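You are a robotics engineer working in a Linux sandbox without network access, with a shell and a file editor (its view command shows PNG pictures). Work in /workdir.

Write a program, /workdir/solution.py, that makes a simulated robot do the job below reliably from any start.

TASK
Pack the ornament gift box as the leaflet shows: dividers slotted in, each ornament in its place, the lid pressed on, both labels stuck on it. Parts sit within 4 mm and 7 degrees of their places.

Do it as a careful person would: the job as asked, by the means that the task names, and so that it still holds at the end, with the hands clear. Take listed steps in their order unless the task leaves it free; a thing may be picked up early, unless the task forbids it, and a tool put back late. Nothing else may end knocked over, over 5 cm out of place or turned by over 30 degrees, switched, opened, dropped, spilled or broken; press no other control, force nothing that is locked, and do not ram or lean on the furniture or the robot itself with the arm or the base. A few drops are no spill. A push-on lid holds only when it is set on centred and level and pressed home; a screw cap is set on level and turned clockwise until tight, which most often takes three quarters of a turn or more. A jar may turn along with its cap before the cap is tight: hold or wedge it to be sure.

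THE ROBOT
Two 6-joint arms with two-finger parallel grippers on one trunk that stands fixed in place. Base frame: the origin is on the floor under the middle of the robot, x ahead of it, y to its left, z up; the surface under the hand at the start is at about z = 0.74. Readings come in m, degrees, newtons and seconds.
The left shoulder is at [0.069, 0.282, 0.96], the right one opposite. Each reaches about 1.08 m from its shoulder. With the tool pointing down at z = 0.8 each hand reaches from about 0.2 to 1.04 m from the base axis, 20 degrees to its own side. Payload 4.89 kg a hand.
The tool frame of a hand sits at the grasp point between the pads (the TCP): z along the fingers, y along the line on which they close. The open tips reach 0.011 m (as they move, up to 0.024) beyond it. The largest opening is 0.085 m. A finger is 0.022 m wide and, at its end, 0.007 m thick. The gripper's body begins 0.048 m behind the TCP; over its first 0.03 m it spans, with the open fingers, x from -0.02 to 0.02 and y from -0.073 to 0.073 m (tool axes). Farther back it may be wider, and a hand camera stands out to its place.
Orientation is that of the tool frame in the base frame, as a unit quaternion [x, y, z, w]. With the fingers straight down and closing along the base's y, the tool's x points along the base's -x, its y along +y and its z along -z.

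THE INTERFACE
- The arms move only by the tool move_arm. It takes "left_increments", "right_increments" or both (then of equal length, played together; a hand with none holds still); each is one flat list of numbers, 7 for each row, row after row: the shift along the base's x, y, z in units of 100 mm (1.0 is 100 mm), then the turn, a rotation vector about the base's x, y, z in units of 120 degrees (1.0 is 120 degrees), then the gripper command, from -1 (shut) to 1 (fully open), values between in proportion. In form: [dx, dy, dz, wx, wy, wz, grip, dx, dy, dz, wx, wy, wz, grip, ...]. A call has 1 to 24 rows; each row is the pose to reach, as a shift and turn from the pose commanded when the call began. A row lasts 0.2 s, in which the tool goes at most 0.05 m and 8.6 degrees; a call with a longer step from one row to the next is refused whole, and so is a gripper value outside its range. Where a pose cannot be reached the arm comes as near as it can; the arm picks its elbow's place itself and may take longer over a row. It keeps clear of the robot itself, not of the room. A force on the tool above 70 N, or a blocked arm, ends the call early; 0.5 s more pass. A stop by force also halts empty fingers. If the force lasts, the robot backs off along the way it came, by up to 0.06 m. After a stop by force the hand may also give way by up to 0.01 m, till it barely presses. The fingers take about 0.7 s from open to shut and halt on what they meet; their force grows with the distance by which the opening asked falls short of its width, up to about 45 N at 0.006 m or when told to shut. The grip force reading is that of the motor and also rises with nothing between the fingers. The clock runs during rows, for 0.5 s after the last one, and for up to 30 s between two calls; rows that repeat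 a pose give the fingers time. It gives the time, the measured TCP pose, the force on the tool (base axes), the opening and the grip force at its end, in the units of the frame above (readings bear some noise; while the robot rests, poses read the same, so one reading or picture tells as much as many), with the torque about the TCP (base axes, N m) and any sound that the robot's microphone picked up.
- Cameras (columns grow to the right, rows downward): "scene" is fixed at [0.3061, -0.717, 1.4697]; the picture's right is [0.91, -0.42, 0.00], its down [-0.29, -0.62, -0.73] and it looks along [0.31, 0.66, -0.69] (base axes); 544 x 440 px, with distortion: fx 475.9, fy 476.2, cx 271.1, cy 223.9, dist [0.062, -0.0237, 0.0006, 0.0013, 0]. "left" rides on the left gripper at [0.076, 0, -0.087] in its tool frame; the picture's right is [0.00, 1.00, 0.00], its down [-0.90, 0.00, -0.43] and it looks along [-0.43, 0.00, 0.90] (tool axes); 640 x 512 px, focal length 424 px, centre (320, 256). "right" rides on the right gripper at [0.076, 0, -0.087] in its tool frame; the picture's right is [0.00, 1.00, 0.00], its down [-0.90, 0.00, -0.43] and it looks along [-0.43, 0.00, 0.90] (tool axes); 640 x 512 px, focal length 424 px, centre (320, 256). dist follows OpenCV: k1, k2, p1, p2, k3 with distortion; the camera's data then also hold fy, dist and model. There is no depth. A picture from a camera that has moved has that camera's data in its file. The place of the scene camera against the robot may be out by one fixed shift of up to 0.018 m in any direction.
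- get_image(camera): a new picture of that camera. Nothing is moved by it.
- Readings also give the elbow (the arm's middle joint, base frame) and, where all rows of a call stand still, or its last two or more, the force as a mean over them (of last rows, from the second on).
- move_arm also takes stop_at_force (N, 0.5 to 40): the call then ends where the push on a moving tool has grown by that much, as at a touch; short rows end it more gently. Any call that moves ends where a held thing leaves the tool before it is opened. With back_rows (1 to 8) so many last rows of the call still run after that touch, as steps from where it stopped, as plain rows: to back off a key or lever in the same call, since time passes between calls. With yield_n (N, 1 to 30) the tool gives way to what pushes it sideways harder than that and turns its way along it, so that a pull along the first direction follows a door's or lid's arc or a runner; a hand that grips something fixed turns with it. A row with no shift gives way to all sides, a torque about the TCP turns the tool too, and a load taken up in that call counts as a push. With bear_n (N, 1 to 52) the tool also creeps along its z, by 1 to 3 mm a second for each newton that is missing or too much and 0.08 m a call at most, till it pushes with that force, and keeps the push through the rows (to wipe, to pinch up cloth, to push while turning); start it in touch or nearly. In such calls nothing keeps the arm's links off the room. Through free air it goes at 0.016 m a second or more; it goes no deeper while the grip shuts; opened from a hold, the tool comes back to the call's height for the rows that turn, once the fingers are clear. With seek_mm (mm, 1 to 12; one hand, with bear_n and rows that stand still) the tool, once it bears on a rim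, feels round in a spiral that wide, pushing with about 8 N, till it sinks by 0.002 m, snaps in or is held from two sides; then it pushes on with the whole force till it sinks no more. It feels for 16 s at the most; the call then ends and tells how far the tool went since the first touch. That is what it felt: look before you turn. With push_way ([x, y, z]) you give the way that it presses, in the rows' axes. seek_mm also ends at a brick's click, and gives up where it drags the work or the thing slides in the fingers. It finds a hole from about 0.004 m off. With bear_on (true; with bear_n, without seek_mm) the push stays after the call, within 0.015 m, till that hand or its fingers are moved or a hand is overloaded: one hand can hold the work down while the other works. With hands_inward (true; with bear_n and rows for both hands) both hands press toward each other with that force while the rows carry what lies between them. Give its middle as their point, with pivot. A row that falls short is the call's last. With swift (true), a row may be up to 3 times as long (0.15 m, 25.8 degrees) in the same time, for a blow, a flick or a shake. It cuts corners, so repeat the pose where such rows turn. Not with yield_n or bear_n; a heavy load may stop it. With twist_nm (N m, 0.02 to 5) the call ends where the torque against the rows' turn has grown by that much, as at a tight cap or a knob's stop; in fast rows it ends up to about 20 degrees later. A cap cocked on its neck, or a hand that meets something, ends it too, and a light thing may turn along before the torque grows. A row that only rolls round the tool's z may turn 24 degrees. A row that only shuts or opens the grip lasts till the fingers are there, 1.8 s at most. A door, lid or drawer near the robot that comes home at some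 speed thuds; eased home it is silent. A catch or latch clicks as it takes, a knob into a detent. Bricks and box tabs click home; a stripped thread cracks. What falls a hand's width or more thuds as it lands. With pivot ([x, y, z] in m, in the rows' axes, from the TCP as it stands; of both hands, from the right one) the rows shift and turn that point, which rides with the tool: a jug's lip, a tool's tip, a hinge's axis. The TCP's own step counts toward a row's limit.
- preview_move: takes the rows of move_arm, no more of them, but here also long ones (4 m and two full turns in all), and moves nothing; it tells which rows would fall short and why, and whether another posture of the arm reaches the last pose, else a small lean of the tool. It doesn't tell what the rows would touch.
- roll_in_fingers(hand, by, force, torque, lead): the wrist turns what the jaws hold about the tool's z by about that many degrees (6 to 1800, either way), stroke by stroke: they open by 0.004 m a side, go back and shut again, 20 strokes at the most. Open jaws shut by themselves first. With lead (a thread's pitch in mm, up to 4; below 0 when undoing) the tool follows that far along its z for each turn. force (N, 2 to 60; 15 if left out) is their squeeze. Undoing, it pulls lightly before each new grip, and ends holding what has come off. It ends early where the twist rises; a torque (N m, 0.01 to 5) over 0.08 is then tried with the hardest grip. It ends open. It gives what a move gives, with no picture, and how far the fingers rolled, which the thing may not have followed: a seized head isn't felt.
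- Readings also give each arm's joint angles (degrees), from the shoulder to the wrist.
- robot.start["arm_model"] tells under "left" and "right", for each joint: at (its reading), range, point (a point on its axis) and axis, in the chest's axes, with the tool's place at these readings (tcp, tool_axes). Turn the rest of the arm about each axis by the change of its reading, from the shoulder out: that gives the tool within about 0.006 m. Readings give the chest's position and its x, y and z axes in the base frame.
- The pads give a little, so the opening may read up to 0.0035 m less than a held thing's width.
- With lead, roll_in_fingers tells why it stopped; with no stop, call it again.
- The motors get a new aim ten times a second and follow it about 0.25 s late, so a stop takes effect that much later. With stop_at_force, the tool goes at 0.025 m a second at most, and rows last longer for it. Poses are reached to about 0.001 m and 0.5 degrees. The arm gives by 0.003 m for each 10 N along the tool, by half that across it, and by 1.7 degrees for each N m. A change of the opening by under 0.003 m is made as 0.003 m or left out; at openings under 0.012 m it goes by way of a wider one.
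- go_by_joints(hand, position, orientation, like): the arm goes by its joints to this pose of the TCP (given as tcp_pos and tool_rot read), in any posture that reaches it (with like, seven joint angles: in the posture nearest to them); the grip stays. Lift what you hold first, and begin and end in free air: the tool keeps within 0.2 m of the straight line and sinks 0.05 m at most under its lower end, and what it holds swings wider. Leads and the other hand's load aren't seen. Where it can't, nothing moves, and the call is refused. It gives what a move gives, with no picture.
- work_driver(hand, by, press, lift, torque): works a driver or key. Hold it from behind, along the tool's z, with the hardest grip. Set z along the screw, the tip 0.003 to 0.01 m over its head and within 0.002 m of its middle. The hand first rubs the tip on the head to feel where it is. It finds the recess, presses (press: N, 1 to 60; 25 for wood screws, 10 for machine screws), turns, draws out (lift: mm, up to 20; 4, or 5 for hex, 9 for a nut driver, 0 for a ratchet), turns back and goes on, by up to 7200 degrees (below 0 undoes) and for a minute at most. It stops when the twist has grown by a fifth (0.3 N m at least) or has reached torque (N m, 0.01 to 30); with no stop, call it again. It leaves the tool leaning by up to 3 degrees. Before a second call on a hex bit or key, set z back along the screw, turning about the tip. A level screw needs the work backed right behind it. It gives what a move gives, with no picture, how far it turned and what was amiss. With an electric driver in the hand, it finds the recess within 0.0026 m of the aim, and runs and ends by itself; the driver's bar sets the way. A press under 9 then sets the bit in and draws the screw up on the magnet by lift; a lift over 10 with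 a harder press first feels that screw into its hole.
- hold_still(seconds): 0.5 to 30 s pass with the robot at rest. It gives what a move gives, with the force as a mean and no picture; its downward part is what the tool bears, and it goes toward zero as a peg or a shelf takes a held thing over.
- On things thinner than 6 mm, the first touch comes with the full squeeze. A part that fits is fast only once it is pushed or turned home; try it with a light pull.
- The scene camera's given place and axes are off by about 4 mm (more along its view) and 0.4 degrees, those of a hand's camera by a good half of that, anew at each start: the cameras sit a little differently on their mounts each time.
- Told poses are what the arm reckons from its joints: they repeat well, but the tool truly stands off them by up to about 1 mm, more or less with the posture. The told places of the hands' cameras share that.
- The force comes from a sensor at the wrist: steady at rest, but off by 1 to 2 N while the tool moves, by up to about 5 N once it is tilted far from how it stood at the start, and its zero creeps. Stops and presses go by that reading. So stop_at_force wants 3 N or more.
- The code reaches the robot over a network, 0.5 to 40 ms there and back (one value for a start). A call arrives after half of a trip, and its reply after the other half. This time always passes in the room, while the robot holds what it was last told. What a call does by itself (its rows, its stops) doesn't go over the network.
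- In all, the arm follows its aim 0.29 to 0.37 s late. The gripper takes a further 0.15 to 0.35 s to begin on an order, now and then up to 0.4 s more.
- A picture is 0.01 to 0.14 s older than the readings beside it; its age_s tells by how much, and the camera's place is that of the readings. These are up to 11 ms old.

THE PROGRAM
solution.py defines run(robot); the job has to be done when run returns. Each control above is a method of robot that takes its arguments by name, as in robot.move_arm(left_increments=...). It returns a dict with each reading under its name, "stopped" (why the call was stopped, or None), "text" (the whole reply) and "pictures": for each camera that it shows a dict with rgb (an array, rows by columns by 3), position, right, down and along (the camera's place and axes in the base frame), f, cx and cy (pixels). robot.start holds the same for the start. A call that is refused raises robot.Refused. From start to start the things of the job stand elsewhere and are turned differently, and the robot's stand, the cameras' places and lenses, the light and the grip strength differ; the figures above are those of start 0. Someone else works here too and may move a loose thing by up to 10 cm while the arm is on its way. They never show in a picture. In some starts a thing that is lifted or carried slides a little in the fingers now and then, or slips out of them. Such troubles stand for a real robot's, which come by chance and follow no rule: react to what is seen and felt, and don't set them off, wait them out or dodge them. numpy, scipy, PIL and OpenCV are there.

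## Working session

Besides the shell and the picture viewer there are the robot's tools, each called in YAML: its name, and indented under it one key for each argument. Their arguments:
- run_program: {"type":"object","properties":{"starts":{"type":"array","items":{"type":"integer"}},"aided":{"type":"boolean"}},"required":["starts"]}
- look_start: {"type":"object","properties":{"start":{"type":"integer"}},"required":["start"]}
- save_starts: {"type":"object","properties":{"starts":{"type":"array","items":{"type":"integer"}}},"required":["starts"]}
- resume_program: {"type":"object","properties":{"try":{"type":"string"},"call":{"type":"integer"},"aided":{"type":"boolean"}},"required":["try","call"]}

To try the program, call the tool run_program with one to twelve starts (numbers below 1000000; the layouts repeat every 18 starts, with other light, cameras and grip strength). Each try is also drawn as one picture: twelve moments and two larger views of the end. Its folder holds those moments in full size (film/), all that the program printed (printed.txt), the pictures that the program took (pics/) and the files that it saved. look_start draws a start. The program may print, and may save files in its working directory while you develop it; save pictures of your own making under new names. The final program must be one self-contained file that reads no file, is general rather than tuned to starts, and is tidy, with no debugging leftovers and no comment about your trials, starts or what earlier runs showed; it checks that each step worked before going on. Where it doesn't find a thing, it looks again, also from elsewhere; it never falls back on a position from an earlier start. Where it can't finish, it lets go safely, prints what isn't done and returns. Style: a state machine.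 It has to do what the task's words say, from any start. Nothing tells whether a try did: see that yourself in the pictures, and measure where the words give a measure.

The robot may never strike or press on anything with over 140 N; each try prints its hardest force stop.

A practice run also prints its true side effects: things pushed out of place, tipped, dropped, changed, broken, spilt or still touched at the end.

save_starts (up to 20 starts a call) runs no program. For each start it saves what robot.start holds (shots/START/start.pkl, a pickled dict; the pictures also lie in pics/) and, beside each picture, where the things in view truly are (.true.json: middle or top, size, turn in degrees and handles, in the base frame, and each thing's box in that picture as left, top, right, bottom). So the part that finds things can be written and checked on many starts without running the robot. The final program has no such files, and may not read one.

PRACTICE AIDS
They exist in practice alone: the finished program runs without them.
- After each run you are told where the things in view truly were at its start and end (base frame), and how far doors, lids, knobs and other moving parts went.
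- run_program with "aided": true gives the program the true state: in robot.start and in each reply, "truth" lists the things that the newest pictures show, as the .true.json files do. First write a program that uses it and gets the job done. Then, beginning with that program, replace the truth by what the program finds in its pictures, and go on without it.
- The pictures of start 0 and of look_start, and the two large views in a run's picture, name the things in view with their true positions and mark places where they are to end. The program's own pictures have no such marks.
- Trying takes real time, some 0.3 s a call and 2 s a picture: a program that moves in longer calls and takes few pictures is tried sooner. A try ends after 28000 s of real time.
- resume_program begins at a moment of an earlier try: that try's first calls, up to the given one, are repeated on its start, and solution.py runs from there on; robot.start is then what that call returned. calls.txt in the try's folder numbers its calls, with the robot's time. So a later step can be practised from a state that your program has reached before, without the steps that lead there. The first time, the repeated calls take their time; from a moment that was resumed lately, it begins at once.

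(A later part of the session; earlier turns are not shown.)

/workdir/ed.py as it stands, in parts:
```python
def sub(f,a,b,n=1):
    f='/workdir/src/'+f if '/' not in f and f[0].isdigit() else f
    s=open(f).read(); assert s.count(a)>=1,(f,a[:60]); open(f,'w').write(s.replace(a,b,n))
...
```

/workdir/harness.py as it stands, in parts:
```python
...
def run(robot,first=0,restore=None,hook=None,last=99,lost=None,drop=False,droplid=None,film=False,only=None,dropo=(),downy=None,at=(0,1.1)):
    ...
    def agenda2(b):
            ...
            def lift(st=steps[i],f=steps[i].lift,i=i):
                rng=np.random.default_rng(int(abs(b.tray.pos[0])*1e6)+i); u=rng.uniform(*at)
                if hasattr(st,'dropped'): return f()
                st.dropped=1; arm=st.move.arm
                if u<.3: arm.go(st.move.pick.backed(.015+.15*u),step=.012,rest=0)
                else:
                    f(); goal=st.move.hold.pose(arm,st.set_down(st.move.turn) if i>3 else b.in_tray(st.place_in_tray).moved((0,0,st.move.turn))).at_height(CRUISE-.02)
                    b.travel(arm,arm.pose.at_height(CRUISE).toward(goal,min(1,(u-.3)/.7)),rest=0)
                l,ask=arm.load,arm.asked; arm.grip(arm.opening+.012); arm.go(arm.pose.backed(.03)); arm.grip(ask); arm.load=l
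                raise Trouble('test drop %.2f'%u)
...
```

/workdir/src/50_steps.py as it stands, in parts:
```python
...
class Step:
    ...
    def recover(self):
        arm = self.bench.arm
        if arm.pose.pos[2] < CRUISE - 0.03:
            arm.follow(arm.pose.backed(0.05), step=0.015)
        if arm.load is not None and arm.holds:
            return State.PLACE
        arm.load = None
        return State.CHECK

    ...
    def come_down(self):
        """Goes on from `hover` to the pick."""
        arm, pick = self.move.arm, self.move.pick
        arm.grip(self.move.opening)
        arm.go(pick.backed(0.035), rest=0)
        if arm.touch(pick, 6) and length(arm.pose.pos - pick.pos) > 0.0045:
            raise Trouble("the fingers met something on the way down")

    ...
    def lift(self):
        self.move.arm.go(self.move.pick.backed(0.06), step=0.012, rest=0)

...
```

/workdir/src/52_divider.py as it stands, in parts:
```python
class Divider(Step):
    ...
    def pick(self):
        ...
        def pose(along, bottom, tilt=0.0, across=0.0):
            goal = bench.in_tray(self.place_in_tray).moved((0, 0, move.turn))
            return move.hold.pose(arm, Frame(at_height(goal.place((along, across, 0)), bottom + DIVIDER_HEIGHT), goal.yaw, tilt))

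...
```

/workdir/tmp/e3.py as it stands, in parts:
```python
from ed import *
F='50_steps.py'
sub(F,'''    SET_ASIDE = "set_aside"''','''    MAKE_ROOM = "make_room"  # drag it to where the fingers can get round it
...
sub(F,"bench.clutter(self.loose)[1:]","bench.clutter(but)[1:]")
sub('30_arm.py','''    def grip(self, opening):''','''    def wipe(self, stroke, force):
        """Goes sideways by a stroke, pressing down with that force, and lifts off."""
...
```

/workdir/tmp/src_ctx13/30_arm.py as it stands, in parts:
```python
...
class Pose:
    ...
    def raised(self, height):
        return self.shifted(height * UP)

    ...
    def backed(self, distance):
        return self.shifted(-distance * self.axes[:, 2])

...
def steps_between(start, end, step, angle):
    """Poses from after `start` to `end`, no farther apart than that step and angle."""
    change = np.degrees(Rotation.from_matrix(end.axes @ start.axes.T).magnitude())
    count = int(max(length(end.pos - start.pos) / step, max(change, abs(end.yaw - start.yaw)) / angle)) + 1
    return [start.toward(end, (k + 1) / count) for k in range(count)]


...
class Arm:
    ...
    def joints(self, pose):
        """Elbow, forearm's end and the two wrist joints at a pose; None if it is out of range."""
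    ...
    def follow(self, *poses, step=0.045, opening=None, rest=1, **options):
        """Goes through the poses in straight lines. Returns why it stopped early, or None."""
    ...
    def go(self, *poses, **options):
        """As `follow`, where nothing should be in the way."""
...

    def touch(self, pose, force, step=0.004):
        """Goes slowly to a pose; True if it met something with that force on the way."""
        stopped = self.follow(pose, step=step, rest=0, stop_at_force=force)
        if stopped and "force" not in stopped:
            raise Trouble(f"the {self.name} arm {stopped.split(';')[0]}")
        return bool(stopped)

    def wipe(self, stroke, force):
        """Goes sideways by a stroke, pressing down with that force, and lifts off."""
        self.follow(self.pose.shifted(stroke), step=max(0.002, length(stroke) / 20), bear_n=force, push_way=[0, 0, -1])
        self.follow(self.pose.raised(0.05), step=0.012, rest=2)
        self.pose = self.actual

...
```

```bash
cd /workdir && cat src/52_divider.py && cat src/28_fallen.py
```

```text
class Divider(Step):
    """Takes a divider from the rack, or from where it has fallen, and slots it into the tray."""

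    def __init__(self, bench, name, slot, x, crossing=None):
        super().__init__(bench, name)
        self.crossing = crossing            # the step of the divider that this one is slotted over
        self.slot, self.half = slot, slot[0]
        self.place_in_tray = (x, 0.0, DIVIDER_HEIGHT, 90.0 if x else 0.0)
        self.outline = Outline(divider_edges(self.half), 0.004)
        self.spine = corners(span(self.half, self.half / 4), (0,), (-DIVIDER_HEIGHT / 2,))
        self.frame = None
        self.left_at = None     # where it was when the fingers last had it
        self.next_move = None   # of the other hand, if this one cannot slot it in as it holds it
        self.may_have_turned = False        # in the fingers, by meeting something

    # ---- finding it

    def measure(self, view, near, reach):
        """Its frame as it stands in the rack."""
        _, frame = home_in([view], self.outline, near, reach, 3.0)
        share, frame = fit_outline([view], self.outline, frame)
        return frame if share > 0.45 else None

    def pick_out(self, views, last):
        """Its score and frame, wherever it lies."""
        bench = self.bench
        slots = [(bench.rack, (0, y, -0.029), (0.053, 0.002, 0.001)) for _, y in RACK]
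        blanked, with_rack = ([past(view, boxes) for view in views]
                              for boxes in (bench.boxes() + slots, bench.boxes(but=bench.rack)))
        return find_card(blanked, lines_in_space(blanked) + lines_in_space(with_rack), self.half, last)

    def find(self):
        bench = self.bench
        if self.slot not in bench.racked:
            return self.find_fallen()
        expected = Frame(bench.rack.place((0.0, self.slot[1], 0.0)), bench.rack.yaw)
        view = bench.look_at(expected.pos, 0.26, slant=15)
        bench.note(view)
        self.frame = self.measure(view, expected, 0.012)
        if self.frame is None and self.visits[State.SEARCH]:
            self.frame = expected
            self.leave_rack(expected.pos)
            return State.FIND
        if self.frame is None:
            return State.SEARCH
        bench.rack = Frame(self.frame.place((0.0, -self.slot[1], 0.0)), self.frame.yaw)
        return State.PICK

    def leave_rack(self, point):
        self.bench.racked, self.left_at = [slot for slot in self.bench.racked if slot is not self.slot], point

    def find_fallen(self):
        bench = self.bench
        for last in [self.frame] + [Frame(self.left_at, 0.0)] * bool(length(flat(self.left_at - self.frame.pos)) > 0.08):
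            views = bench.look_round(at_height(last.pos, TABLE + 0.02), 20 * self.visits[State.FIND])
            if not bench.track_tray(*views, reach=0.02):
                bench.measure_tray(bench.arm)
            if bench.racked:
                share, rack = home_in(views, rack_outline(bench.racked), bench.rack, 0.012, 6.0)
                bench.rack = rack if share > 0.2 else bench.rack
            for view in views:
                bench.note(view)
            score, frame = self.pick_out(views, last)
            if score > 0.52:
                break
        else:
            return State.SEARCH
        self.frame = frame
        off_place = bench.in_tray(self.place_in_tray).local(frame.place(corners((-self.half, self.half), (0,), (0,))))
        return State.CHECK if np.abs(off_place[:, 1:]).max() < 0.003 else State.PICK

    def search(self):
        bench = self.bench
        super().search()
        score, frame = find_rack(bench.views, bench.racked, bench.tray)
        if score > 0.13:
            bench.rack = frame
        if self.slot not in bench.racked:
            self.frame = self.pick_out(bench.views, self.frame)[1]
        return State.FIND

    # ---- choosing a grip

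    @staticmethod
    def holding(offset, twist, lean, width=0.0):
        return Hold(tips_at((offset, 0.0, -0.018 + abs(lean) * 0.00012), twist, (lean, 0.0, 0.0), width))

    def insertions(self, arm):
        """The ways in which an arm can slot it in, the best first: cost, hold, turn and the pose over the tray."""
        goal, room, ways = self.bench.in_tray(self.place_in_tray), self.bench.room(arm), []
        offsets = (0.022, -0.022, 0.045, -0.045) if self.place_in_tray[0] else (0.0, 0.03, -0.03)
        for lean, offset, twist, turned in itertools.product((0, 15, -15, 30, -30, 42, -42, 52, -52), offsets,
                                                             (0, 180), (0, 180)):
            hold = self.holding(offset, twist, lean)
            put = hold.pose(arm, goal.moved((0, 0, turned)))
            if (abs(offset - 0.05 * np.tan(np.radians(lean))) < self.half + 0.01
                    and self.bench.is_free(arm, [put, put.raised(0.06)], 0.0, room)):
                cost = 100 * abs(lean) + 3000 * abs(offset) + abs(put.yaw - arm.outward(put.pos))
                ways.append((cost, hold, turned, put.raised(0.06)))
        return sorted(ways, key=lambda way: way[0])

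    def plan_direct(self):
        """A pinch of its faces; if it lies aslant, closing the fingers may set it straighter."""
        bench, moves = self.bench, []
        for rank, arm in enumerate(bench.nearer_first(self.frame.pos)):
            blocks = np.vstack([bench.room(arm), bench.clutter(but=self.slot)])
            righting = [-np.sign(self.frame.roll) * skew for skew in (0, 12, 24) if skew <= abs(self.frame.roll)]
            for (cost, hold, turned, over), skew in itertools.product(self.insertions(arm), righting):
                pick, opening = hold.pose(arm, rolled(self.frame, skew)), 0.018 + 0.0006 * abs(skew)
                if (length(pick.lean) < 58 and self.grasp_gap(arm, pick, opening, 0.0, blocks) >= 0
                        and bench.is_free(arm, [pick.backed(0.06)], 0.0, blocks)):
                    cost += 700 * rank + abs(pick.yaw - arm.outward(pick.pos)) + 150 * abs(skew)
                    moves.append((cost, len(moves), Move(arm, pick, opening, hold, turn=turned), over))
        return next((move for _, _, move, over in sorted(moves) if self.can_go(move.arm, move.pick.backed(0.05), over)), None)

    def plan_handover(self):
        """Any grip, on its faces or across its width, and the move with which the other hand takes over."""
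        bench = self.bench
        arms = [(arm, np.vstack([bench.room(arm), bench.clutter()]), self.insertions(arm.partner)[:24])
                for arm in bench.nearer_first(self.frame.pos)]
        offsets = sorted(span(self.half - 0.015, 0.015), key=lambda offset: abs(abs(offset) - 0.04))
        for skew, lean, offset, side, twist, (arm, blocks, ways) in itertools.product(
                (0, 12, -12), (0, 20, -20), offsets, (90, -90, 180, 0), (0, 180), arms):
            width = DIVIDER_HEIGHT if side % 180 else 0.0
            hold, opening = self.holding(offset, twist, lean, width), 0.045 if width else 0.024
            pick = hold.pose(arm, rolled(self.frame, side + skew))
            if (length(pick.lean) < 50 and self.grasp_gap(arm, pick.backed(0.003), opening, width, blocks) >= 0
                    and self.can_go(arm, pick.backed(0.05))):
                for meeting, taking in self.meetings(arm, hold, side, offset, ways):
                    if self.can_go(arm, pick.backed(0.05), hold.pose(arm, rolled(meeting, side))):
                        return Move(arm, pick, opening, hold, rolled(meeting, side)), taking
        return None, None

    def meetings(self, arm, hold, side, offset, ways):
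        """Frames in the air at which the other hand can pinch it, each with that hand's move."""
        bench, other = self.bench, arm.partner
        blocks = np.vstack([bench.room(arm), bench.clutter()])
        for x, yaw, roll in itertools.product((0.52, 0.62), (0, 180, 30, 210, -30, 150), (-side / 2, side / 2)):
            meeting = Frame(np.array([x, 0.0, CRUISE + abs(side) * 0.0003]), yaw, roll=roll)
            giving = hold.pose(arm, rolled(meeting, side))
            if length(giving.lean) > 20 + abs(side) / 2 or not bench.is_free(arm, [giving, giving.backed(0.06)], 0.05, blocks):
                continue
            room = np.vstack([bench.room(other, giving), bench.clutter()])
            with_card = np.vstack([room] + [block(WORLD, point, (0, 0, 0), 0.022) for point in meeting.place(self.spine)])
            for _, pinch, turned, _ in ways:
                pick = pinch.pose(other, meeting)
                apart = abs(pinch.tool.pos[0] + 0.024 * pinch.tool.axes[0, 2] - offset)
                if (apart > 0.04 and self.grasp_gap(other, pick, 0.03, 0.0, room) > 0.01
                        and bench.route(other, pick.backed(0.05), with_card, other.park)):
                    yield meeting, Move(other, pick, 0.03, pinch, turn=turned)

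    # ---- moving it

    def pick(self):
        bench, direct = self.bench, self.plan_direct()
        self.move, self.next_move = (direct, None) if direct else self.plan_handover()
        if self.move is None:
            return State.MAKE_ROOM
        move, view = self.move, self.hover()
        if self.slot in bench.racked:
            frame = self.measure(view, self.frame, 0.004)
            if frame is None:
                return State.FIND
            move.pick = move.hold.pose(move.arm, frame)
        elif card_outline(self.half, 0.004).shows([view], self.frame, 0.002) < 0.3:
            return State.FIND
        self.come_down()
        if move.opening > DIVIDER_HEIGHT:
            frame = move.hold.frame(move.pick)
            move.arm.touch(move.pick.backed(-0.008), 4, step=0.002)
            move.pick = move.arm.pose.backed(0.0004)
            move.arm.go(move.pick)
            move.hold = Hold.of(frame, move.pick)
        self.close()
        self.leave_rack(move.pick.pos)
        self.lift()
        return State.HAND_OVER if self.next_move else State.PLACE

    def make_room(self):
        """Draws the tray away from it, or else pushes it from behind, or else draws it along from above."""
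        bench, frame = self.bench, self.frame
        body = frame.place(corners(span(self.half, 0.006), (0,), np.linspace(-DIVIDER_HEIGHT, 0, 9)))
        spine, middle = frame.place(self.spine[1:-1]), body.mean(0)
        shifts = [] if self.slot in bench.racked else self.roomy_shifts(body, spine, bench.clutter(), 0.13)
        pushes, drags = [], []
        for shift in shifts[:60:3]:
            way = shift / length(shift)
            lane = body[np.abs((body - middle) @ np.cross(UP, way)) < 0.012]
            behind = at_height(middle + (((lane - middle) @ way).min() - 0.016) * way, body[:, 2].min())
            pushes.append((behind, bearing(way) + 90, shift + 0.007 * way, shift))
            for side, point in itertools.product((0.0, 0.006, -0.006), sorted(
                    spine, key=lambda point: length(point - middle - 0.3 * self.half * way))):
                point = point + side * heading(frame.yaw + 90)
                top = body[np.linalg.norm((body - point)[:, :2], axis=1) < 0.009, 2].max()
                drags.append((at_height(point, top + 0.0015), frame.yaw, shift, shift))
        in_tray = bench.is_over_tray(middle)
        if not in_tray and any(bench.is_over_tray(point, 0.03) for point in body) and self.draw_tray_from(middle):
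            return State.FIND
        for point, yaw, stroke, shift in pushes + drags:
            if self.drag(point, yaw, stroke, in_tray):
                self.frame = replace(frame, pos=frame.pos + shift)
                return State.FIND
        raise Trouble("no arm can take it")

    def close(self):
        squeeze, widths = (0.0342, (0.035, 0.039)) if self.move.opening > DIVIDER_HEIGHT else (0.0, (0.0005, 0.006))
        self.take(squeeze, widths, self.spine, 0.022)
        self.may_have_turned = False

    def hand_over(self):
        bench, giving, taking = self.bench, self.move, self.next_move
        self.may_have_turned = True
        bench.travel(giving.arm, giving.hold.pose(giving.arm, giving.aside))
        if not giving.arm.holds:
            raise Trouble("it has slipped out of the fingers")
        bench.travel(taking.arm, taking.pick.backed(0.05), giving.arm.pose, opening=taking.opening)
        self.move = taking
        try:
            self.come_down()
            self.close()
        except Trouble:
            self.move, bench.arm = giving, giving.arm
            taking.arm.follow(taking.pick.backed(0.06), step=0.012)
            raise
        self.next_move = None
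        giving.arm.grip(giving.opening + 0.01)
        giving.arm.go(giving.arm.pose.backed(0.06), step=0.012)
        return State.PLACE

    def set_aside(self):
        """Stands it on the table, to be measured and taken anew. Drawn out, it may have lifted the one it crosses."""
        self.let_go()
        self.left_at = self.move.arm.pose.pos
        self.frame = Frame(self.left_at, 0.0)
        if self.crossing is None or self.crossing.stands():
            return State.FIND
        self.bench.slotted.remove((self.crossing.half, self.crossing.place_in_tray))
        self.crossing.over = False
        return State.WAIT

    def place(self):
        bench, move, arm = self.bench, self.move, self.move.arm

        def pose(along, bottom, tilt=0.0, across=0.0):
            goal = bench.in_tray(self.place_in_tray).moved((0, 0, move.turn))
            return move.hold.pose(arm, Frame(at_height(goal.place((along, across, 0)), bottom + DIVIDER_HEIGHT), goal.yaw, tilt))

        self.show_tray(pose(0.0, RIM + 0.03))
        self.may_have_turned = True
        tilt = np.degrees(0.006 / self.half)
        arm.go(pose(-0.005, RIM + 0.014, tilt), step=0.02)
        free = arm.force[2]
        for entry in (pose(-0.005, RIM + 0.002, tilt), pose(0.0022, RIM + 0.002, tilt),
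                      pose(0.0022, RIM - 0.004), pose(0.0012, RIM - 0.008)):
            if arm.touch(entry, 6) or arm.force[2] > free + 1.5:
                raise Trouble("it caught on the way in")
        for across in MM * np.array([0, 1, -1, 2, -2]):
            if across:
                arm.go(pose(0.0012, 0.0, across=across).at_height(arm.pose.pos[2] + 0.004), step=0.002)
            arm.touch(pose(0.0012, FLOOR - 0.003, across=across), 12)
            short = arm.actual.pos[2] - pose(0.0, FLOOR).pos[2]
            if short < 0.004:
                break
        if short > 0.011:
            raise Trouble("it did not go all the way down")
        arm.grip(0.012)
        arm.go(arm.pose.backed(0.04), step=0.015, rest=0)
        return State.CHECK

    def stands(self):
        """Whether its top edge is felt where it belongs."""
        bench = self.bench
        bench.measure_tray(bench.arm)
        self.frame, self.left_at, arm = bench.in_tray(self.place_in_tray), bench.tray.pos, bench.arm
        yaw = arm.outward(self.frame.pos) + wrap(self.frame.yaw - arm.outward(self.frame.pos), 180)
        return all(-0.004 < self.feel_top(arm, self.frame.place((x, 0.0, 0.0)), yaw, 6) < 0.003 for x in (-0.035, 0.035))

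    def check(self):
        if not self.stands():
            return State.FIND
        self.bench.slotted.append((self.half, self.place_in_tray))
        return State.DONE

    def recover(self):
        arm = self.move.arm if self.move and self.move.arm.load is not None else self.bench.arm
        if arm.load is not None:
            self.frame = self.move.hold.frame(arm.actual)
            self.left_at = self.frame.pos
        carried = arm.load is not None and arm.holds
        if arm.pose.pos[2] < CRUISE - 0.03:
            arm.follow(arm.pose.raised(0.05) if carried else arm.pose.backed(0.05), step=0.015)
        self.bench.arm = arm
        if not carried:
            arm.load = None
            return State.FIND
        if self.may_have_turned:
            return State.SET_ASIDE
        return State.HAND_OVER if self.next_move else State.PLACE


# ------------------------------------------------------------------ seeing a divider that lies anyhow

def rolled(frame, angle):
    """A divider's frame, turned about its middle line."""
    turned, middle = replace(frame, roll=wrap(frame.roll + angle)), -DIVIDER_HEIGHT / 2 * UP
    return replace(turned, pos=turned.pos + frame.place(middle) - turned.place(middle))


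def box_edges(half, middle):
    """The edges of each face of a box that are longer than card is thick."""
    edges = []
    for normal, run, side, border in itertools.product(np.eye(3), np.eye(3), (1, -1), (1, -1)):
        if normal @ run == 0 and run @ half > 0.005:
            mid = middle + (side * normal + border * np.cross(normal, run)) * half
            edges.append(Edge(mid - run * half, mid + run * half, LIGHTER, side * normal))
    return edges


def card_outline(half, spacing):
    """A divider, from the middle of its top edge; its short ends count as much as its long sides."""
    edges = box_edges(np.array([half, 0.0015, DIVIDER_HEIGHT / 2]), -DIVIDER_HEIGHT / 2 * UP)
    return Creases(edges + [e for e in edges if e.start[0] == e.end[0]] * 2, spacing)


def slot_outline(half):
    """The long divider has two slots in its top edge, a short one has one in its bottom edge."""
    slots = [(x, -0.011) for x in (-0.0573, 0.0573)] if half > 0.1 else [(0.0, -0.025)]
    return Creases([Edge((x + dx, y, z - 0.006), (x + dx, y, z + 0.006), LIGHTER, (0, y, 0))
                    for x, z in slots for dx in (-0.002, 0.002) for y in (-0.0015, 0.0015)], 0.002)


def past(view, boxes):
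    """A view in which the edges of these boxes are blanked out, and what lies behind the boxes counts as hidden."""
    rays = view.rays(np.indices(view.clear.shape)[::-1].transpose(1, 2, 0))
    mask, nearest = np.ones(view.clear.shape, np.uint8), np.ones(view.clear.shape)
    for frame, middle, half in boxes:
        ends = frame.place([[edge.start, edge.end] for edge in box_edges(np.array(half), middle)])
        cv2.polylines(mask, np.rint(view.project(ends)).astype(np.int32), False, 0, 5)
        faces = [(middle - frame.local(view.pos) + side * np.array(half)) / (rays @ frame.axes) for side in (1, -1)]
        entering, leaving = np.minimum(*faces).max(-1), np.maximum(*faces).min(-1)
        nearest = np.where(entering < leaving, np.minimum(nearest, entering), nearest)
    blanked = copy(view)
    blanked.clear, blanked.hidden_below = view.clear & (mask > 0), view.pos[2] + nearest * rays[..., 2] - 0.004
    return blanked


def card_lines(view):
    """The longer straight edges of kraft card in a view, as the rays to both their ends."""
    detector = cv2.createLineSegmentDetector(quant=1.0)
    ends = np.vstack([detector.detect(np.clip(view.rgb[..., k], 0, 255).astype(np.uint8))[0] for k in (0, 2)])
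    ends = ends.reshape(-1, 2, 2)
    pixels = np.linspace(ends[:, 0], ends[:, 1], 20, axis=1)
    near_kraft = cv2.dilate(view.colours["kraft"].astype(np.uint8), disc(7)) > 0
    share = view.lookup(near_kraft & view.clear, pixels).mean(1)
    return view.rays(ends[(share > 0.5) & (np.linalg.norm(ends[:, 1] - ends[:, 0], axis=1) > 40)])


def lines_in_space(views, count=14):
    """The ends of the plainest low edges that two of the views agree on."""
    lines, found = [card_lines(view) for view in views], []
    for (view, rays), (other, other_rays) in itertools.permutations(zip(views, lines), 2):
        normals = np.cross(other_rays[:, 0], other_rays[:, 1])
        reach = (normals @ (other.pos - view.pos))[:, None, None] / np.einsum("mk,nek->mne", normals, rays)
        found.append((view.pos + reach[..., None] * rays).reshape(-1, 2, 3))
    found = np.vstack(found)
    run = found[:, 1] - found[:, 0]
    size = np.linalg.norm(run, axis=1)
    found = found[(np.abs(found[..., 2] - TABLE - 0.045) < 0.05).all(1) & (size < 0.23) & (np.abs(run[:, 2]) < 0.7 * size)]
    if not len(found):
        return []
    score = 0.0
    for view in views:
        pixels = view.project(np.linspace(found[:, 0], found[:, 1], 24, axis=1))
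        along = pixels[:, -1:] - pixels[:, :1]
        across = 1.5 * along[..., ::-1] * [1, -1] / np.linalg.norm(along, axis=-1, keepdims=True)
        contrast = Creases.contrast(lambda k: view.sample(view.smooth, pixels + k * across), 1, None)
        score = score + (contrast / (contrast + 0.15) * view.lookup(view.clear, pixels)).mean(1)
    best, flatter = [], np.array([1.0, 1.0, 0.22])      # heights are the least sure, so they tell lines apart least
    for ends in flatter * found[np.argsort(-score * np.linalg.norm(found[:, 1] - found[:, 0], axis=1) ** 0.3)[:600]]:
        if all(np.linalg.norm(np.cross(ends - a, b - a), axis=1).max() > 0.004 * length(b - a) for a, b in best):
            best.append(ends)
    return [ends / flatter for ends in best[:count]]


def kraft_share(views, points):
    """The share of these points that show the colour of card."""
    return np.concatenate([v.lookup(v.colours["kraft"], v.project(points[v.sees(points)])) for v in views] + [[0]]).mean()


def find_card(views, lines, half, last):
    """A divider that has an edge on one of the lines, most likely near its last frame: its score and its frame."""
    rough, fine, tries = card_outline(half, 0.018), card_outline(half, 0.004), []

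    def handicap(frame):
        return np.interp(length(flat(frame.pos - last.pos)), (0.09, 0.18), (0.0, 0.16))

    for start, end in lines:
        size = length(end - start)
        line = Frame((start + end) / 2, bearing(end - start), np.degrees(np.arcsin((start[2] - end[2]) / size)))
        spots = corners(span(max(half - size / 2, 0) + 0.004, 0.002), (-0.0015, 0.0015), (0.0,))
        scored = []
        for frame in (replace(line, roll=roll) for roll in range(-180, 180, 4)):
            if frame.place((0, 0, -DIVIDER_HEIGHT))[2] > TABLE - 0.004:
                score = rough.score(views, frame.place(spots), frame.axes, 0.0015)
                frame = replace(frame, pos=frame.place(spots[score.argmax()]))
                scored.append((score.max() - handicap(frame), frame))
        tries += sorted(scored, key=lambda t: -t[0])[:3]
    best, face = (0.0, last), corners(span(half - 0.006, 0.01), (0,), (-0.006, -0.018, -0.03))
    for frame in [last] + [frame for _, frame in sorted(tries, key=lambda t: -t[0])[:14]]:
        frame = fit_outline(views, fine, fit_outline(views, fine, frame, 6)[1], 6)[1]
        score = fine.shows(views, frame, 0.0) * kraft_share(views, frame.place(face)) - handicap(frame)
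        best = max(best, (score, frame), key=lambda t: t[0])
    score, frame = best
    return score, max(frame, rolled(frame, 180), key=lambda f: 0.12 * f.axes[2, 2] + slot_outline(half).score(
        views, f.place(corners(span(0.001, 0.001), (0.0,), (0.0,))), f.axes, 0.0).max())
```

```bash
cd /workdir && cat src/60_lid.py
```

```text
# ------------------------------------------------------------------ the lid and its labels

LID_ON = RIM + 0.0025       # height of its top when it is home
BOW_MIDDLE = 0.008          # over the lid's top


def spot_bows(view):
    """The red patches that are too large for a ball, the largest first: each one's radius, and its place
    if it is on a lid that lies on the table."""
    level = LID_TOP + BOW_MIDDLE
    gaps = disc(0.014 * view.scale(view.on_level(view.centre, level)))
    mask = cv2.morphologyEx((view.colours["red"] & view.clear).astype(np.uint8), cv2.MORPH_CLOSE, gaps)
    radii = cv2.distanceTransform(np.pad(mask, 1), cv2.DIST_L2, 5)[1:-1, 1:-1]
    peaks = np.argwhere((radii > 8) & (radii == cv2.dilate(radii, disc(25))))
    patches = [(radii[tuple(peak)] / view.scale(point), point)
               for peak, point in zip(peaks, view.on_level(peaks[:, ::-1], level))]
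    return sorted((patch for patch in patches if 0.0163 < patch[0] < 0.03), key=lambda patch: -patch[0])


def fit_bow(view, point):
    return fit_ornament([view], "bow", Frame(point, 0.0), z_play=0.01)


def find_sloping_lid(views, point):
    """The lid at any height and slope, its bow being in line with a point in the first view:
    the share of its outline that agrees, and its frame."""
    spots = np.array([views[0].on_level(views[0].project(point), z) for z in np.arange(LID_TOP, RIM + 0.07, 0.002)])
    start = max((fit_ornament(views, "bow", Frame(spot, 0.0), z_play=10) for spot in spots[::4]), key=lambda f: f[0])
    ridges = [cv2.morphologyEx(view.smooth @ BLUISH, cv2.MORPH_TOPHAT, disc(7)) for view in views]
    ridges = [np.clip(ridge / (20 + np.abs(view.smooth @ BLUISH)), 0, 0.2) * view.clear
              for view, ridge in zip(views, ridges)]
    bow, angles = start[1].pos, corners(span(90, 3), span(28, 4), span(28, 4))
    for reach in (0.005, 0.0025, 0.0015):
        axes = Rotation.from_euler("ZYX", angles, degrees=True).as_matrix()
        points = bow + (LID.points[::3] - BOW_MIDDLE * UP) @ axes.transpose(0, 2, 1)
        score = sum(view.lookup(cv2.dilate(ridge, disc(2 * reach * view.scale(bow))), view.project(points)).mean(1)
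                    for view, ridge in zip(views, ridges))
        best = np.argsort(-score)[:40]
        angles = (angles[best, None] + 200 * reach * corners(*[span(2, 1)] * 3)).reshape(-1, 3)
    return max((fit_outline(views, LID, frame_from(bow - BOW_MIDDLE * way[:, 2], way), free=6)
                for way in axes[best[::5]]), key=lambda fit: fit[0])


class Lid(Step):
    """Takes the lid by its bow and presses it onto the tray."""

    def __init__(self, bench):
        super().__init__(bench, "the lid")
        self.snapped = False
        self.attempts = self.pushes = 0

    def measure(self):
        """Looks closely at each red thing that may be the bow until the lid shows under one."""
        bench = self.bench
        patches = sorted((patch for view in bench.views for patch in spot_bows(view)
                          if bench.is_on_table(patch[1], view)), key=lambda patch: -patch[0])
        places = ([bench.lid.pos] if bench.lid else []) + [place for _, place in patches]
        for _ in range(5):
            if not places:
                break
            looked_at = places[0]
            view = bench.look_at(looked_at, 0.3, slant=10)
            seen = [place for _, place in spot_bows(view) if bench.is_on_table(place, view)]
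            places = [place for place in seen + places if length(flat(place - looked_at)) > 0.05]
            for place in [place for place in seen if length(flat(place - looked_at)) <= 0.05][:1]:
                share, frame = fit_lid(view, fit_bow(view, place)[1].pos, LID_TOP)
                if share < 0.6:
                    views = [view] + bench.look_round(place)
                    share, frame = max((share, frame), find_sloping_lid(views, place), key=lambda fit: fit[0])
                if share > 0.35:
                    bench.lid = frame
                    bench.things = [t for t in bench.things if length(flat(t.frame.pos - frame.pos)) > 0.05]
                    return True
        bench.lid = None
        return False

    def find(self):
        return State.PICK if self.measure() else State.SEARCH

    def goal(self, turned, height=0.0):
        return Frame(at_height(self.bench.tray.pos, LID_ON + height), self.bench.tray.yaw + turned)

    def plan(self):
        bench = self.bench
        clutter = bench.clutter(but=bench.lid)
        for lean in [np.zeros(3)] + [size * heading(way) for size in (10, 20, 30) for way in (0, 180, 90, 270)]:
            for arm in bench.nearer_first(bench.lid.pos):
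                room, moves = bench.room(arm), []
                for twist, turned in itertools.product((90, 270, 0, 180), (0, 180)):
                    hold = Hold(tips_at((0, 0, 0.0025 + 0.0003 * length(lean)), twist, lean, 0.036))
                    pick, put = hold.pose(arm, bench.lid), hold.pose(arm, self.goal(turned))
                    if (self.grasp_gap(arm, pick, 0.06, 0.036, np.vstack([room, clutter])) >= 0
                            and bench.is_free(arm, [put, put.raised(0.07)], 0.036, room)):
                        cost = abs(pick.yaw - put.yaw) + 0.5 * abs(put.yaw - arm.outward(put.pos)) + 200 * (twist % 180 == 0)
                        moves.append((cost, len(moves), Move(arm, pick, 0.06, hold, turn=turned), put))
                for _, _, move, put in sorted(moves):
                    if self.can_go(arm, move.pick.backed(0.05), put.raised(0.07)):
                        return move
        raise Trouble("no arm can take it")

    def pick(self):
        bench = self.bench
        self.move = move = self.plan()
        view = self.hover()
        share, bow = fit_bow(view, bench.lid.place(BOW_MIDDLE * UP))
        if share < 0.5 or length(bow.pos - bench.lid.place(BOW_MIDDLE * UP)) > 0.004:
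            return State.FIND
        if not bench.lid.pitch:
            share, frame = fit_outline([view], LID, home_in([view], LID, bench.lid, 0.003, 1.5)[1])
            move.pick = move.hold.pose(move.arm, frame if share > 0.25 else bench.lid)
        self.come_down()
        self.take(0.031, (0.032, 0.046), corners(span(0.1, 0.05), span(0.07, 0.035), (-0.015,)), 0.022)
        offset = self.goal(0.0).local(bench.lid.pos)
        if length(flat(offset)) < 0.005 and offset[2] < 0.02:
            return self.press_home()
        self.lift()
        bench.lid = None
        return State.PLACE

    def see_in_hand(self, view):
        """Measures how it sits in the fingers, where it may have slid or turned."""
        tool = self.move.arm.actual
        frame = self.move.hold.frame(tool)
        share, bow = fit_bow(view, frame.pos + BOW_MIDDLE * UP)
        if share > 0.8:
            frame = Frame(at_height(bow.pos, frame.pos[2]), frame.yaw)
        spots = frame.pos + corners(span(0.005, 0.0006), (0.0,), span(0.005, 0.0008)) @ spin(tool.yaw).T
        score, lined = search_outline([view], LID, spots, frame.yaw + span(12, 0.25), 0.0006)
        if score > 0.2:
            frame = Frame(at_height(lined.pos, frame.pos[2]), lined.yaw)
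        self.move.hold = Hold.of(frame, tool)

    def hook_corner(self, level):
        """Dips one corner over the tray's, draws it up against the walls and levels off."""
        arm, tray = self.move.arm, self.bench.tray
        corner = (-1) ** self.attempts * np.array([1.0, 1.0, 0.0])
        outward, dip = spin(tray.yaw) @ corner, spin(tray.yaw) @ (corner * (0.9, 1.2, 0.0))
        tipped = replace(level, lean=np.subtract(level.lean, 1.5 * dip)).raised(0.006)
        arm.go(tipped.shifted(0.004 * outward + 0.008 * UP), step=0.003)
        if arm.touch(tipped.shifted(0.004 * outward), 4):
            raise Trouble("it caught on the tray's rim")
        arm.go(tipped.shifted(-0.0015 * outward), step=0.0005)
        if arm.touch(level.shifted(-0.0015 * outward), 5):
            raise Trouble("it caught on the tray's rim")

    def place(self):
        move, arm = self.move, self.move.arm

        def pose(height):
            return move.hold.pose(arm, self.goal(move.turn, height))

        self.see_in_hand(self.show_tray(pose(0.07)))
        arm.go(pose(0.036), step=0.015, rest=2)
        view = arm.look()
        self.bench.track_tray(view)
        self.see_in_hand(view)
        self.attempts += 1
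        if self.attempts > 1:
            self.hook_corner(pose(0.026))
        else:
            arm.go(pose(0.036), step=0.003)
        if arm.touch(arm.pose.at_height(pose(0.004).pos[2]), 4) and arm.pose.pos[2] > pose(0.012).pos[2]:
            raise Trouble("it caught on the tray's rim")
        return self.press_home()

    def press_home(self):
        """Presses it down until it snaps. If it stays silent under two firm pushes, it is left like that."""
        arm = self.move.arm
        weight, seated = arm.force[2], self.move.hold.pose(arm, self.goal(0.0)).pos[2]
        for _ in range(30):
            self.snapped = self.snapped or "snap" in str(arm.reading.get("heard"))
            if self.snapped or arm.force[2] - weight > 52:
                break
            arm.follow(arm.pose.raised(-0.0015), step=0.002)
        self.pushes += 1
        arm.follow(arm.pose.at_height(max(arm.actual.pos[2], seated)), step=0.003)
        arm.grip(0.06)
        arm.go(arm.pose.backed(0.05), step=0.015, rest=0)
        return State.CHECK

    def check(self):
        bench = self.bench
        bench.lid = bench.lid or self.goal(0.0)
        if not self.snapped and self.pushes < 2:
            return State.FIND
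        view = bench.look_at(bench.tray.pos, 0.3, slant=10)
        if not bench.track_tray(view):
            bench.refind_tray(bench.arm)
            return State.CHECK
        share, bow = fit_bow(view, self.goal(0.0, BOW_MIDDLE).pos)
        if share < 0.4 or length(flat(bow.pos - bench.tray.pos)) > 0.008:
            self.snapped = False
            return State.FIND
        bench.lid, self.flaw = self.goal(0.0), None if self.snapped else "it did not snap home"
        return State.DONE


class Label(Step):
    """Peels a label off the dispenser and lays it on the lid, where the other hand holds it down as it is let go."""
    vital = False
    PLACES = ((-0.0683, -0.0522), (0.068, -0.0523))     # on the lid
    FLAP = 0.0333           # from a label's free end to where it bends in front of the fingers
    STUB = 0.005            # from there to the finger tips
    DEPTH = 0.0115          # how deep its other end then sits between them
    LET_GO = 0.014          # the opening that frees it
    PRESSES = (0.033, 0.016, 0.0)       # openings at which the finger tips together cover its length

    def __init__(self, bench, name, index):
        super().__init__(bench, name)
        self.index = index
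        self.outline = Outline([Edge(a, b, REDDER) for a, b, _ in sides(0.025, LABEL_WIDTHS[index] / 2, 0.0)], 0.003)
        self.end = Outline(LABEL_ENDS[index], 0.002)
        self.on_dispenser = Outline(LABEL_ENDS[index] + DISPENSER_EDGES, 0.003)
        self.carried = False

    def is_on_dispenser(self, view):
        return self.end.shows([view], self.bench.dispenser, 0.001) > 0.3

    def keep_facing(self, frame):
        """The dispenser's new frame, the same way round as before."""
        return Frame(frame.pos, frame.yaw + 180 * (abs(wrap(frame.yaw - self.bench.dispenser.yaw)) > 90))

    def find(self):
        bench = self.bench
        view = bench.look_at(bench.dispenser.pos, 0.24, slant=10)
        score, frame = find_dispenser([view])
        if score < 0.35:
            return State.SEARCH
        bench.dispenser = self.keep_facing(fit_outline([view], DISPENSER, frame)[1])
        if not self.is_on_dispenser(view):
            raise Trouble("it is neither on the dispenser nor in its place")
        return State.PICK

    def search(self):
        super().search()
        score, frame = find_dispenser(self.bench.views)
        if score > 0.12:
            self.bench.dispenser = self.keep_facing(frame)
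        return State.FIND

    def goal(self, index, turned):
        lid = Frame(at_height(self.bench.tray.pos, LID_ON), self.bench.tray.yaw + turned)
        return Frame(lid.place((*self.PLACES[index], 0.0)), lid.yaw)

    def laying(self, arm, goal, tool):
        """Poses from over the lid down to it, the tool turned and leaning as given. The label's free end comes
        straight down on its place and stays there while the fingers go round it, until that end lies flat."""
        lean, poses = length(tool.lean), []
        for angle in np.linspace(90 - lean, 0.4 * lean - 3, 5):
            fold = goal.place(np.array([0.025, 0, 0]) + turn([0, angle, 0]) @ (-self.FLAP, 0, 0))
            poses.append(arm.unwound(tips_at(fold, goal.yaw + tool.yaw, lean * heading(goal.yaw)).backed(self.STUB)))
        return [poses[0].raised(0.025)] + poses

    def holding(self, arm, goal, laid, slack=0.0):
        """The pose in which the other hand has a finger tip's edge on the free end, clear of this hand
        but for a slack in the margin between them."""
        bench, other = self.bench, arm.partner
        body = np.vstack([arm.spheres(pose, opening) for pose, opening in (
            (laid, 0.0), (laid, self.LET_GO), (laid.backed(0.03), self.LET_GO))])
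        blocks = np.vstack([bench.room(other, laid), block(bench.lid, (0, 0, 0), (0, 0, 0), 0.026)])
        choices = []
        for lean, way, twist in itertools.product((0, 10, 20, 30, 40), goal.yaw + 180 + span(90, 15), (0, 90, 180, 270)):
            to_middle = turn(-lean * heading(way + 90)) @ heading(way) * (0.0065 if twist % 180 else 0.011)
            pose = other.unwound(tips_at(goal.place((0.0185, 0, 0)) + to_middle, way + twist, lean * heading(way)))
            spheres = [other.spheres(p, 0.0) for p in (pose, pose.raised(0.01), pose.raised(0.01).backed(0.04))]
            if all(s is not None for s in spheres):
                spheres = np.vstack(spheres)
                between = np.linalg.norm(spheres[:, None, :3] - body[:, :3], axis=-1) - spheres[:, 3:] - body[:, 3]
                choices.append((-min(between.min(), clearance(blocks, spheres)), len(choices), pose))
        blocks = np.vstack([blocks, bench.clutter()])
        for overlap, _, pose in sorted(choices)[:12]:
            if overlap < slack and bench.route(other, pose.raised(0.01).backed(0.04), blocks, other.park):
                return pose
        return None

    def pressing(self, arm, goal, side):
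        """Poses just over the label for each opening with which it is pressed on."""
        return [arm.unwound(tips_at(goal.pos + 0.008 * UP, goal.yaw + side, opening=opening)) for opening in self.PRESSES]

    def pinch(self, arm, index, side, lean):
        """The pose in which the fingers close on a label's end."""
        dispenser = self.bench.dispenser
        return arm.unwound(tips_at(dispenser.place((-0.0328, LABEL_ROWS[index], 0.0005)), dispenser.yaw + side,
                                   lean * heading(dispenser.yaw)))

    def find_move(self, index, turned):
        """A way in which a label can be taken and laid, starting with both arms parked; None if there is none."""
        bench, goal = self.bench, self.goal(index, turned)
        for slope, arm, side in itertools.product((30, 45), bench.nearer_first(bench.dispenser.pos), (90, -90)):
            tool = Pose(np.zeros(3), side, (slope, 0, 0))
            poses, room = self.laying(arm, goal, tool), bench.room(arm)
            if not (bench.is_free(arm, poses + [poses[-1].backed(0.03)] + self.pressing(arm, goal, side), 0.033, room)
                    and self.holding(arm, goal, poses[-1])):
                continue
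            for lean in (45, 38, 30):
                pick, opening = self.pinch(arm, index, side, lean), 0.046 * np.cos(np.radians(lean))
                way = bench.route(arm, pick.backed(0.03), room)
                if (way and bench.is_free(arm, [pick, pick.backed(0.03), pick.raised(0.05)], opening,
                                          np.vstack([room, bench.clutter()[2:]]))
                        and self.can_go(arm, pick.backed(0.03), poses[0]) and arm.reaches(*way, pick)):
                    return Move(arm, pick, opening, Hold(tool), turn=turned)
        return None

    def plan(self):
        """The first label settles which way round both go on: so that the arms can do both."""
        bench = self.bench
        for arm in (bench.arm.partner, bench.arm):
            bench.make_way(arm)
        options = [[self.find_move(index, turned) for index in range(self.index, 2)]
                   for turned in ((0, 180) if bench.label_turn is None else (bench.label_turn,))]
        move = max(options, key=lambda moves: sum(
            100 + length(move.pick.lean) - length(move.hold.tool.lean) for move in moves if move))[0]
        if move is None:
            raise Trouble("no arm can take it")
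        return move

    def pick(self):
        bench = self.bench
        self.move = move = self.plan()
        arm = move.arm
        bench.measure_tray(arm)
        bench.travel(arm, move.pick.backed(0.03), opening=move.opening, rest=2)
        view = arm.look()
        score, frame = home_in([view], self.on_dispenser, bench.dispenser, 0.004, 0.0)
        if score < 0.3:
            return State.FIND
        bench.dispenser = fit_outline([view], self.on_dispenser, frame, free=2)[1]
        move.pick = self.pinch(arm, self.index, move.hold.tool.yaw, length(move.pick.lean))
        arm.go(move.pick.backed(0.025), rest=0)
        if arm.touch(move.pick, 5):
            raise Trouble("the fingers met something on the way to it")
        arm.grip(0.0)
        arm.go(move.pick.raised(0.05), step=0.005)
        if self.is_on_dispenser(arm.look()):
            raise Trouble("it did not come off the dispenser")
        self.carried, bench.label_turn = True, move.turn
        return State.PLACE

    def offset(self, view):
        """How far the hand has to be set along the label, for how deep it sits in the fingers.
        Its edge shows as a bright line between them."""
        tool, depths = self.move.arm.pose, np.arange(0.0, 0.026, 0.0002)
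        points = tool.pos + corners((0.011,), span(0.003, 0.0002), tip_reach(0.0) - depths) @ tool.axes.T
        light = np.log(view.sample(view.rgb.mean(-1), view.project(points)).reshape(-1, len(depths)) + 10)
        ridge = light[4:-4] - np.maximum(light[:-8], light[8:])
        line = ridge[ridge[:, 30:50].mean(1).argmax(), 30:]
        bright = line[:20].mean()
        if bright < 0.3:
            return 0.0
        return 0.73 * (np.clip(depths[30 + np.cumsum(line - bright / 2).argmax()], 0.008, 0.02) - self.DEPTH)

    def place(self):
        bench, move, arm = self.bench, self.move, self.move.arm
        other, side = arm.partner, move.hold.tool.yaw
        bench.travel(arm, self.laying(arm, self.goal(self.index, move.turn), move.hold.tool)[0], rest=2)
        view, measured = arm.look(), bench.tray
        offset = self.offset(view)
        if bench.track_tray(view) and length(bench.tray.pos - measured.pos) < 0.0045:
            bench.tray = measured
        else:
            bench.refind_tray(arm)
        goal = self.goal(self.index, move.turn)
        poses = self.laying(arm, Frame(goal.place((offset, 0, 0)), goal.yaw), move.hold.tool)
        holding = self.holding(arm, goal, poses[-1], 0.005)
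        if holding is None:
            raise Trouble("the other hand cannot hold it down")
        bench.travel(arm, poses[0], rest=0)
        arm.go(poses[1].raised(0.006), step=0.01, rest=0)
        arm.go(*poses[1:], step=0.003, rest=2)
        bench.travel(other, holding.raised(0.01).backed(0.04), arm.pose, opening=0.0)
        other.go(holding.raised(0.01), step=0.008, rest=3)
        self.press(other)
        self.carried = False
        arm.grip(self.LET_GO)
        arm.go(arm.pose.backed(0.03), step=0.003)
        other.follow(holding.raised(0.01), step=0.003, rest=0)
        other.go(other.pose.backed(0.04), step=0.01, rest=0)
        for pose, opening in zip(self.pressing(arm, goal, side), self.PRESSES):
            if opening == self.PRESSES[0]:
                bench.travel(arm, pose.raised(0.02), opening=opening)
            arm.go(pose, opening=opening, rest=4)
            self.press(arm)
            arm.follow(pose, step=0.003, rest=0)
        arm.go(arm.pose.at_height(CRUISE))
        return State.CHECK

    def check(self):
        bench = self.bench
        if bench.label_turn is None:
            return State.FIND
        goal = self.goal(self.index, bench.label_turn)
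        for slant in (0, 25, 45):
            view = bench.look_at((goal.pos + at_height(bench.tray.pos, LID_ON)) / 2, 0.25, slant=slant)
            bench.track_tray(view)
            goal = self.goal(self.index, bench.label_turn)
            share, frame = home_in([view], self.outline, goal, 0.015, 12.0)
            if share > 0.55:
                self.judge(length(frame.pos - goal.pos) / MM, wrap(frame.yaw - goal.yaw))
                self.seen = (share, goal.local(frame.pos) / MM, wrap(frame.yaw - goal.yaw))
                return State.DONE
        return State.FIND

    def recover(self):
        for arm in (self.bench.arm, self.bench.arm.partner):
            if arm.pose.pos[2] < CRUISE - 0.03:
                arm.follow(arm.pose.raised(0.03), step=0.006)
        return State.PLACE if self.carried else State.CHECK
```

```bash
cd /workdir && cat > tmp/e1.py <<'EOF'
from ed import *
sub('30_arm.py','''    def touch(self, pose, force, step=0.004):''','''    def retreat(self, pose, step=0.015):
        """Goes toward a pose for as far as that is in range, whatever it meets."""
        self.follow(*itertools.takewhile(self.joints, steps_between(self.pose, pose, step, 7.5)), step=step)

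    def touch(self, pose, force, step=0.004):''')
sub('30_arm.py','''        self.follow(self.pose.raised(0.05), step=0.012, rest=2)
        self.pose = self.actual''','''        self.follow(self.pose.raised(0.05), step=0.012, rest=2)
        self.pose = self.actual''')
sub('50_steps.py','arm.follow(arm.pose.backed(0.05), step=0.015)','arm.retreat(arm.pose.backed(0.05))')
sub('52_divider.py','arm.follow(arm.pose.raised(0.05) if carried else arm.pose.backed(0.05), step=0.015)','arm.retreat(arm.pose.raised(0.05) if carried else arm.pose.backed(0.05))')
sub('52_divider.py','taking.arm.follow(taking.pick.backed(0.06), step=0.012)','taking.arm.retreat(taking.pick.backed(0.06))')
sub('60_lid.py','arm.follow(arm.pose.raised(0.03), step=0.006)','arm.retreat(arm.pose.raised(0.03), step=0.006)')
sub('50_steps.py','''        self.move.arm.go(self.move.pick.backed(0.06), step=0.012, rest=0)''','''        arm, pick = self.move.arm, self.move.pick
        arm.go(pick.backed(0.06 if arm.joints(pick.backed(0.06)) else 0.05), step=0.012, rest=0)''')
EOF
PYTHONPATH=. python3 tmp/e1.py && sed -i 's/arm.go(arm.pose.backed(.03)); arm.grip(ask)/arm.retreat(arm.pose.backed(.03)); arm.grip(ask)/' harness.py && sh sol.sh "dropo=(1,2,3),at=(0,.3),last=3" && cat solution.py
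```

```text
import sys; sys.path.insert(0,'/workdir')
import harness
def run(robot): harness.run(robot,dropo=(1,2,3),at=(0,.3),last=3)
```

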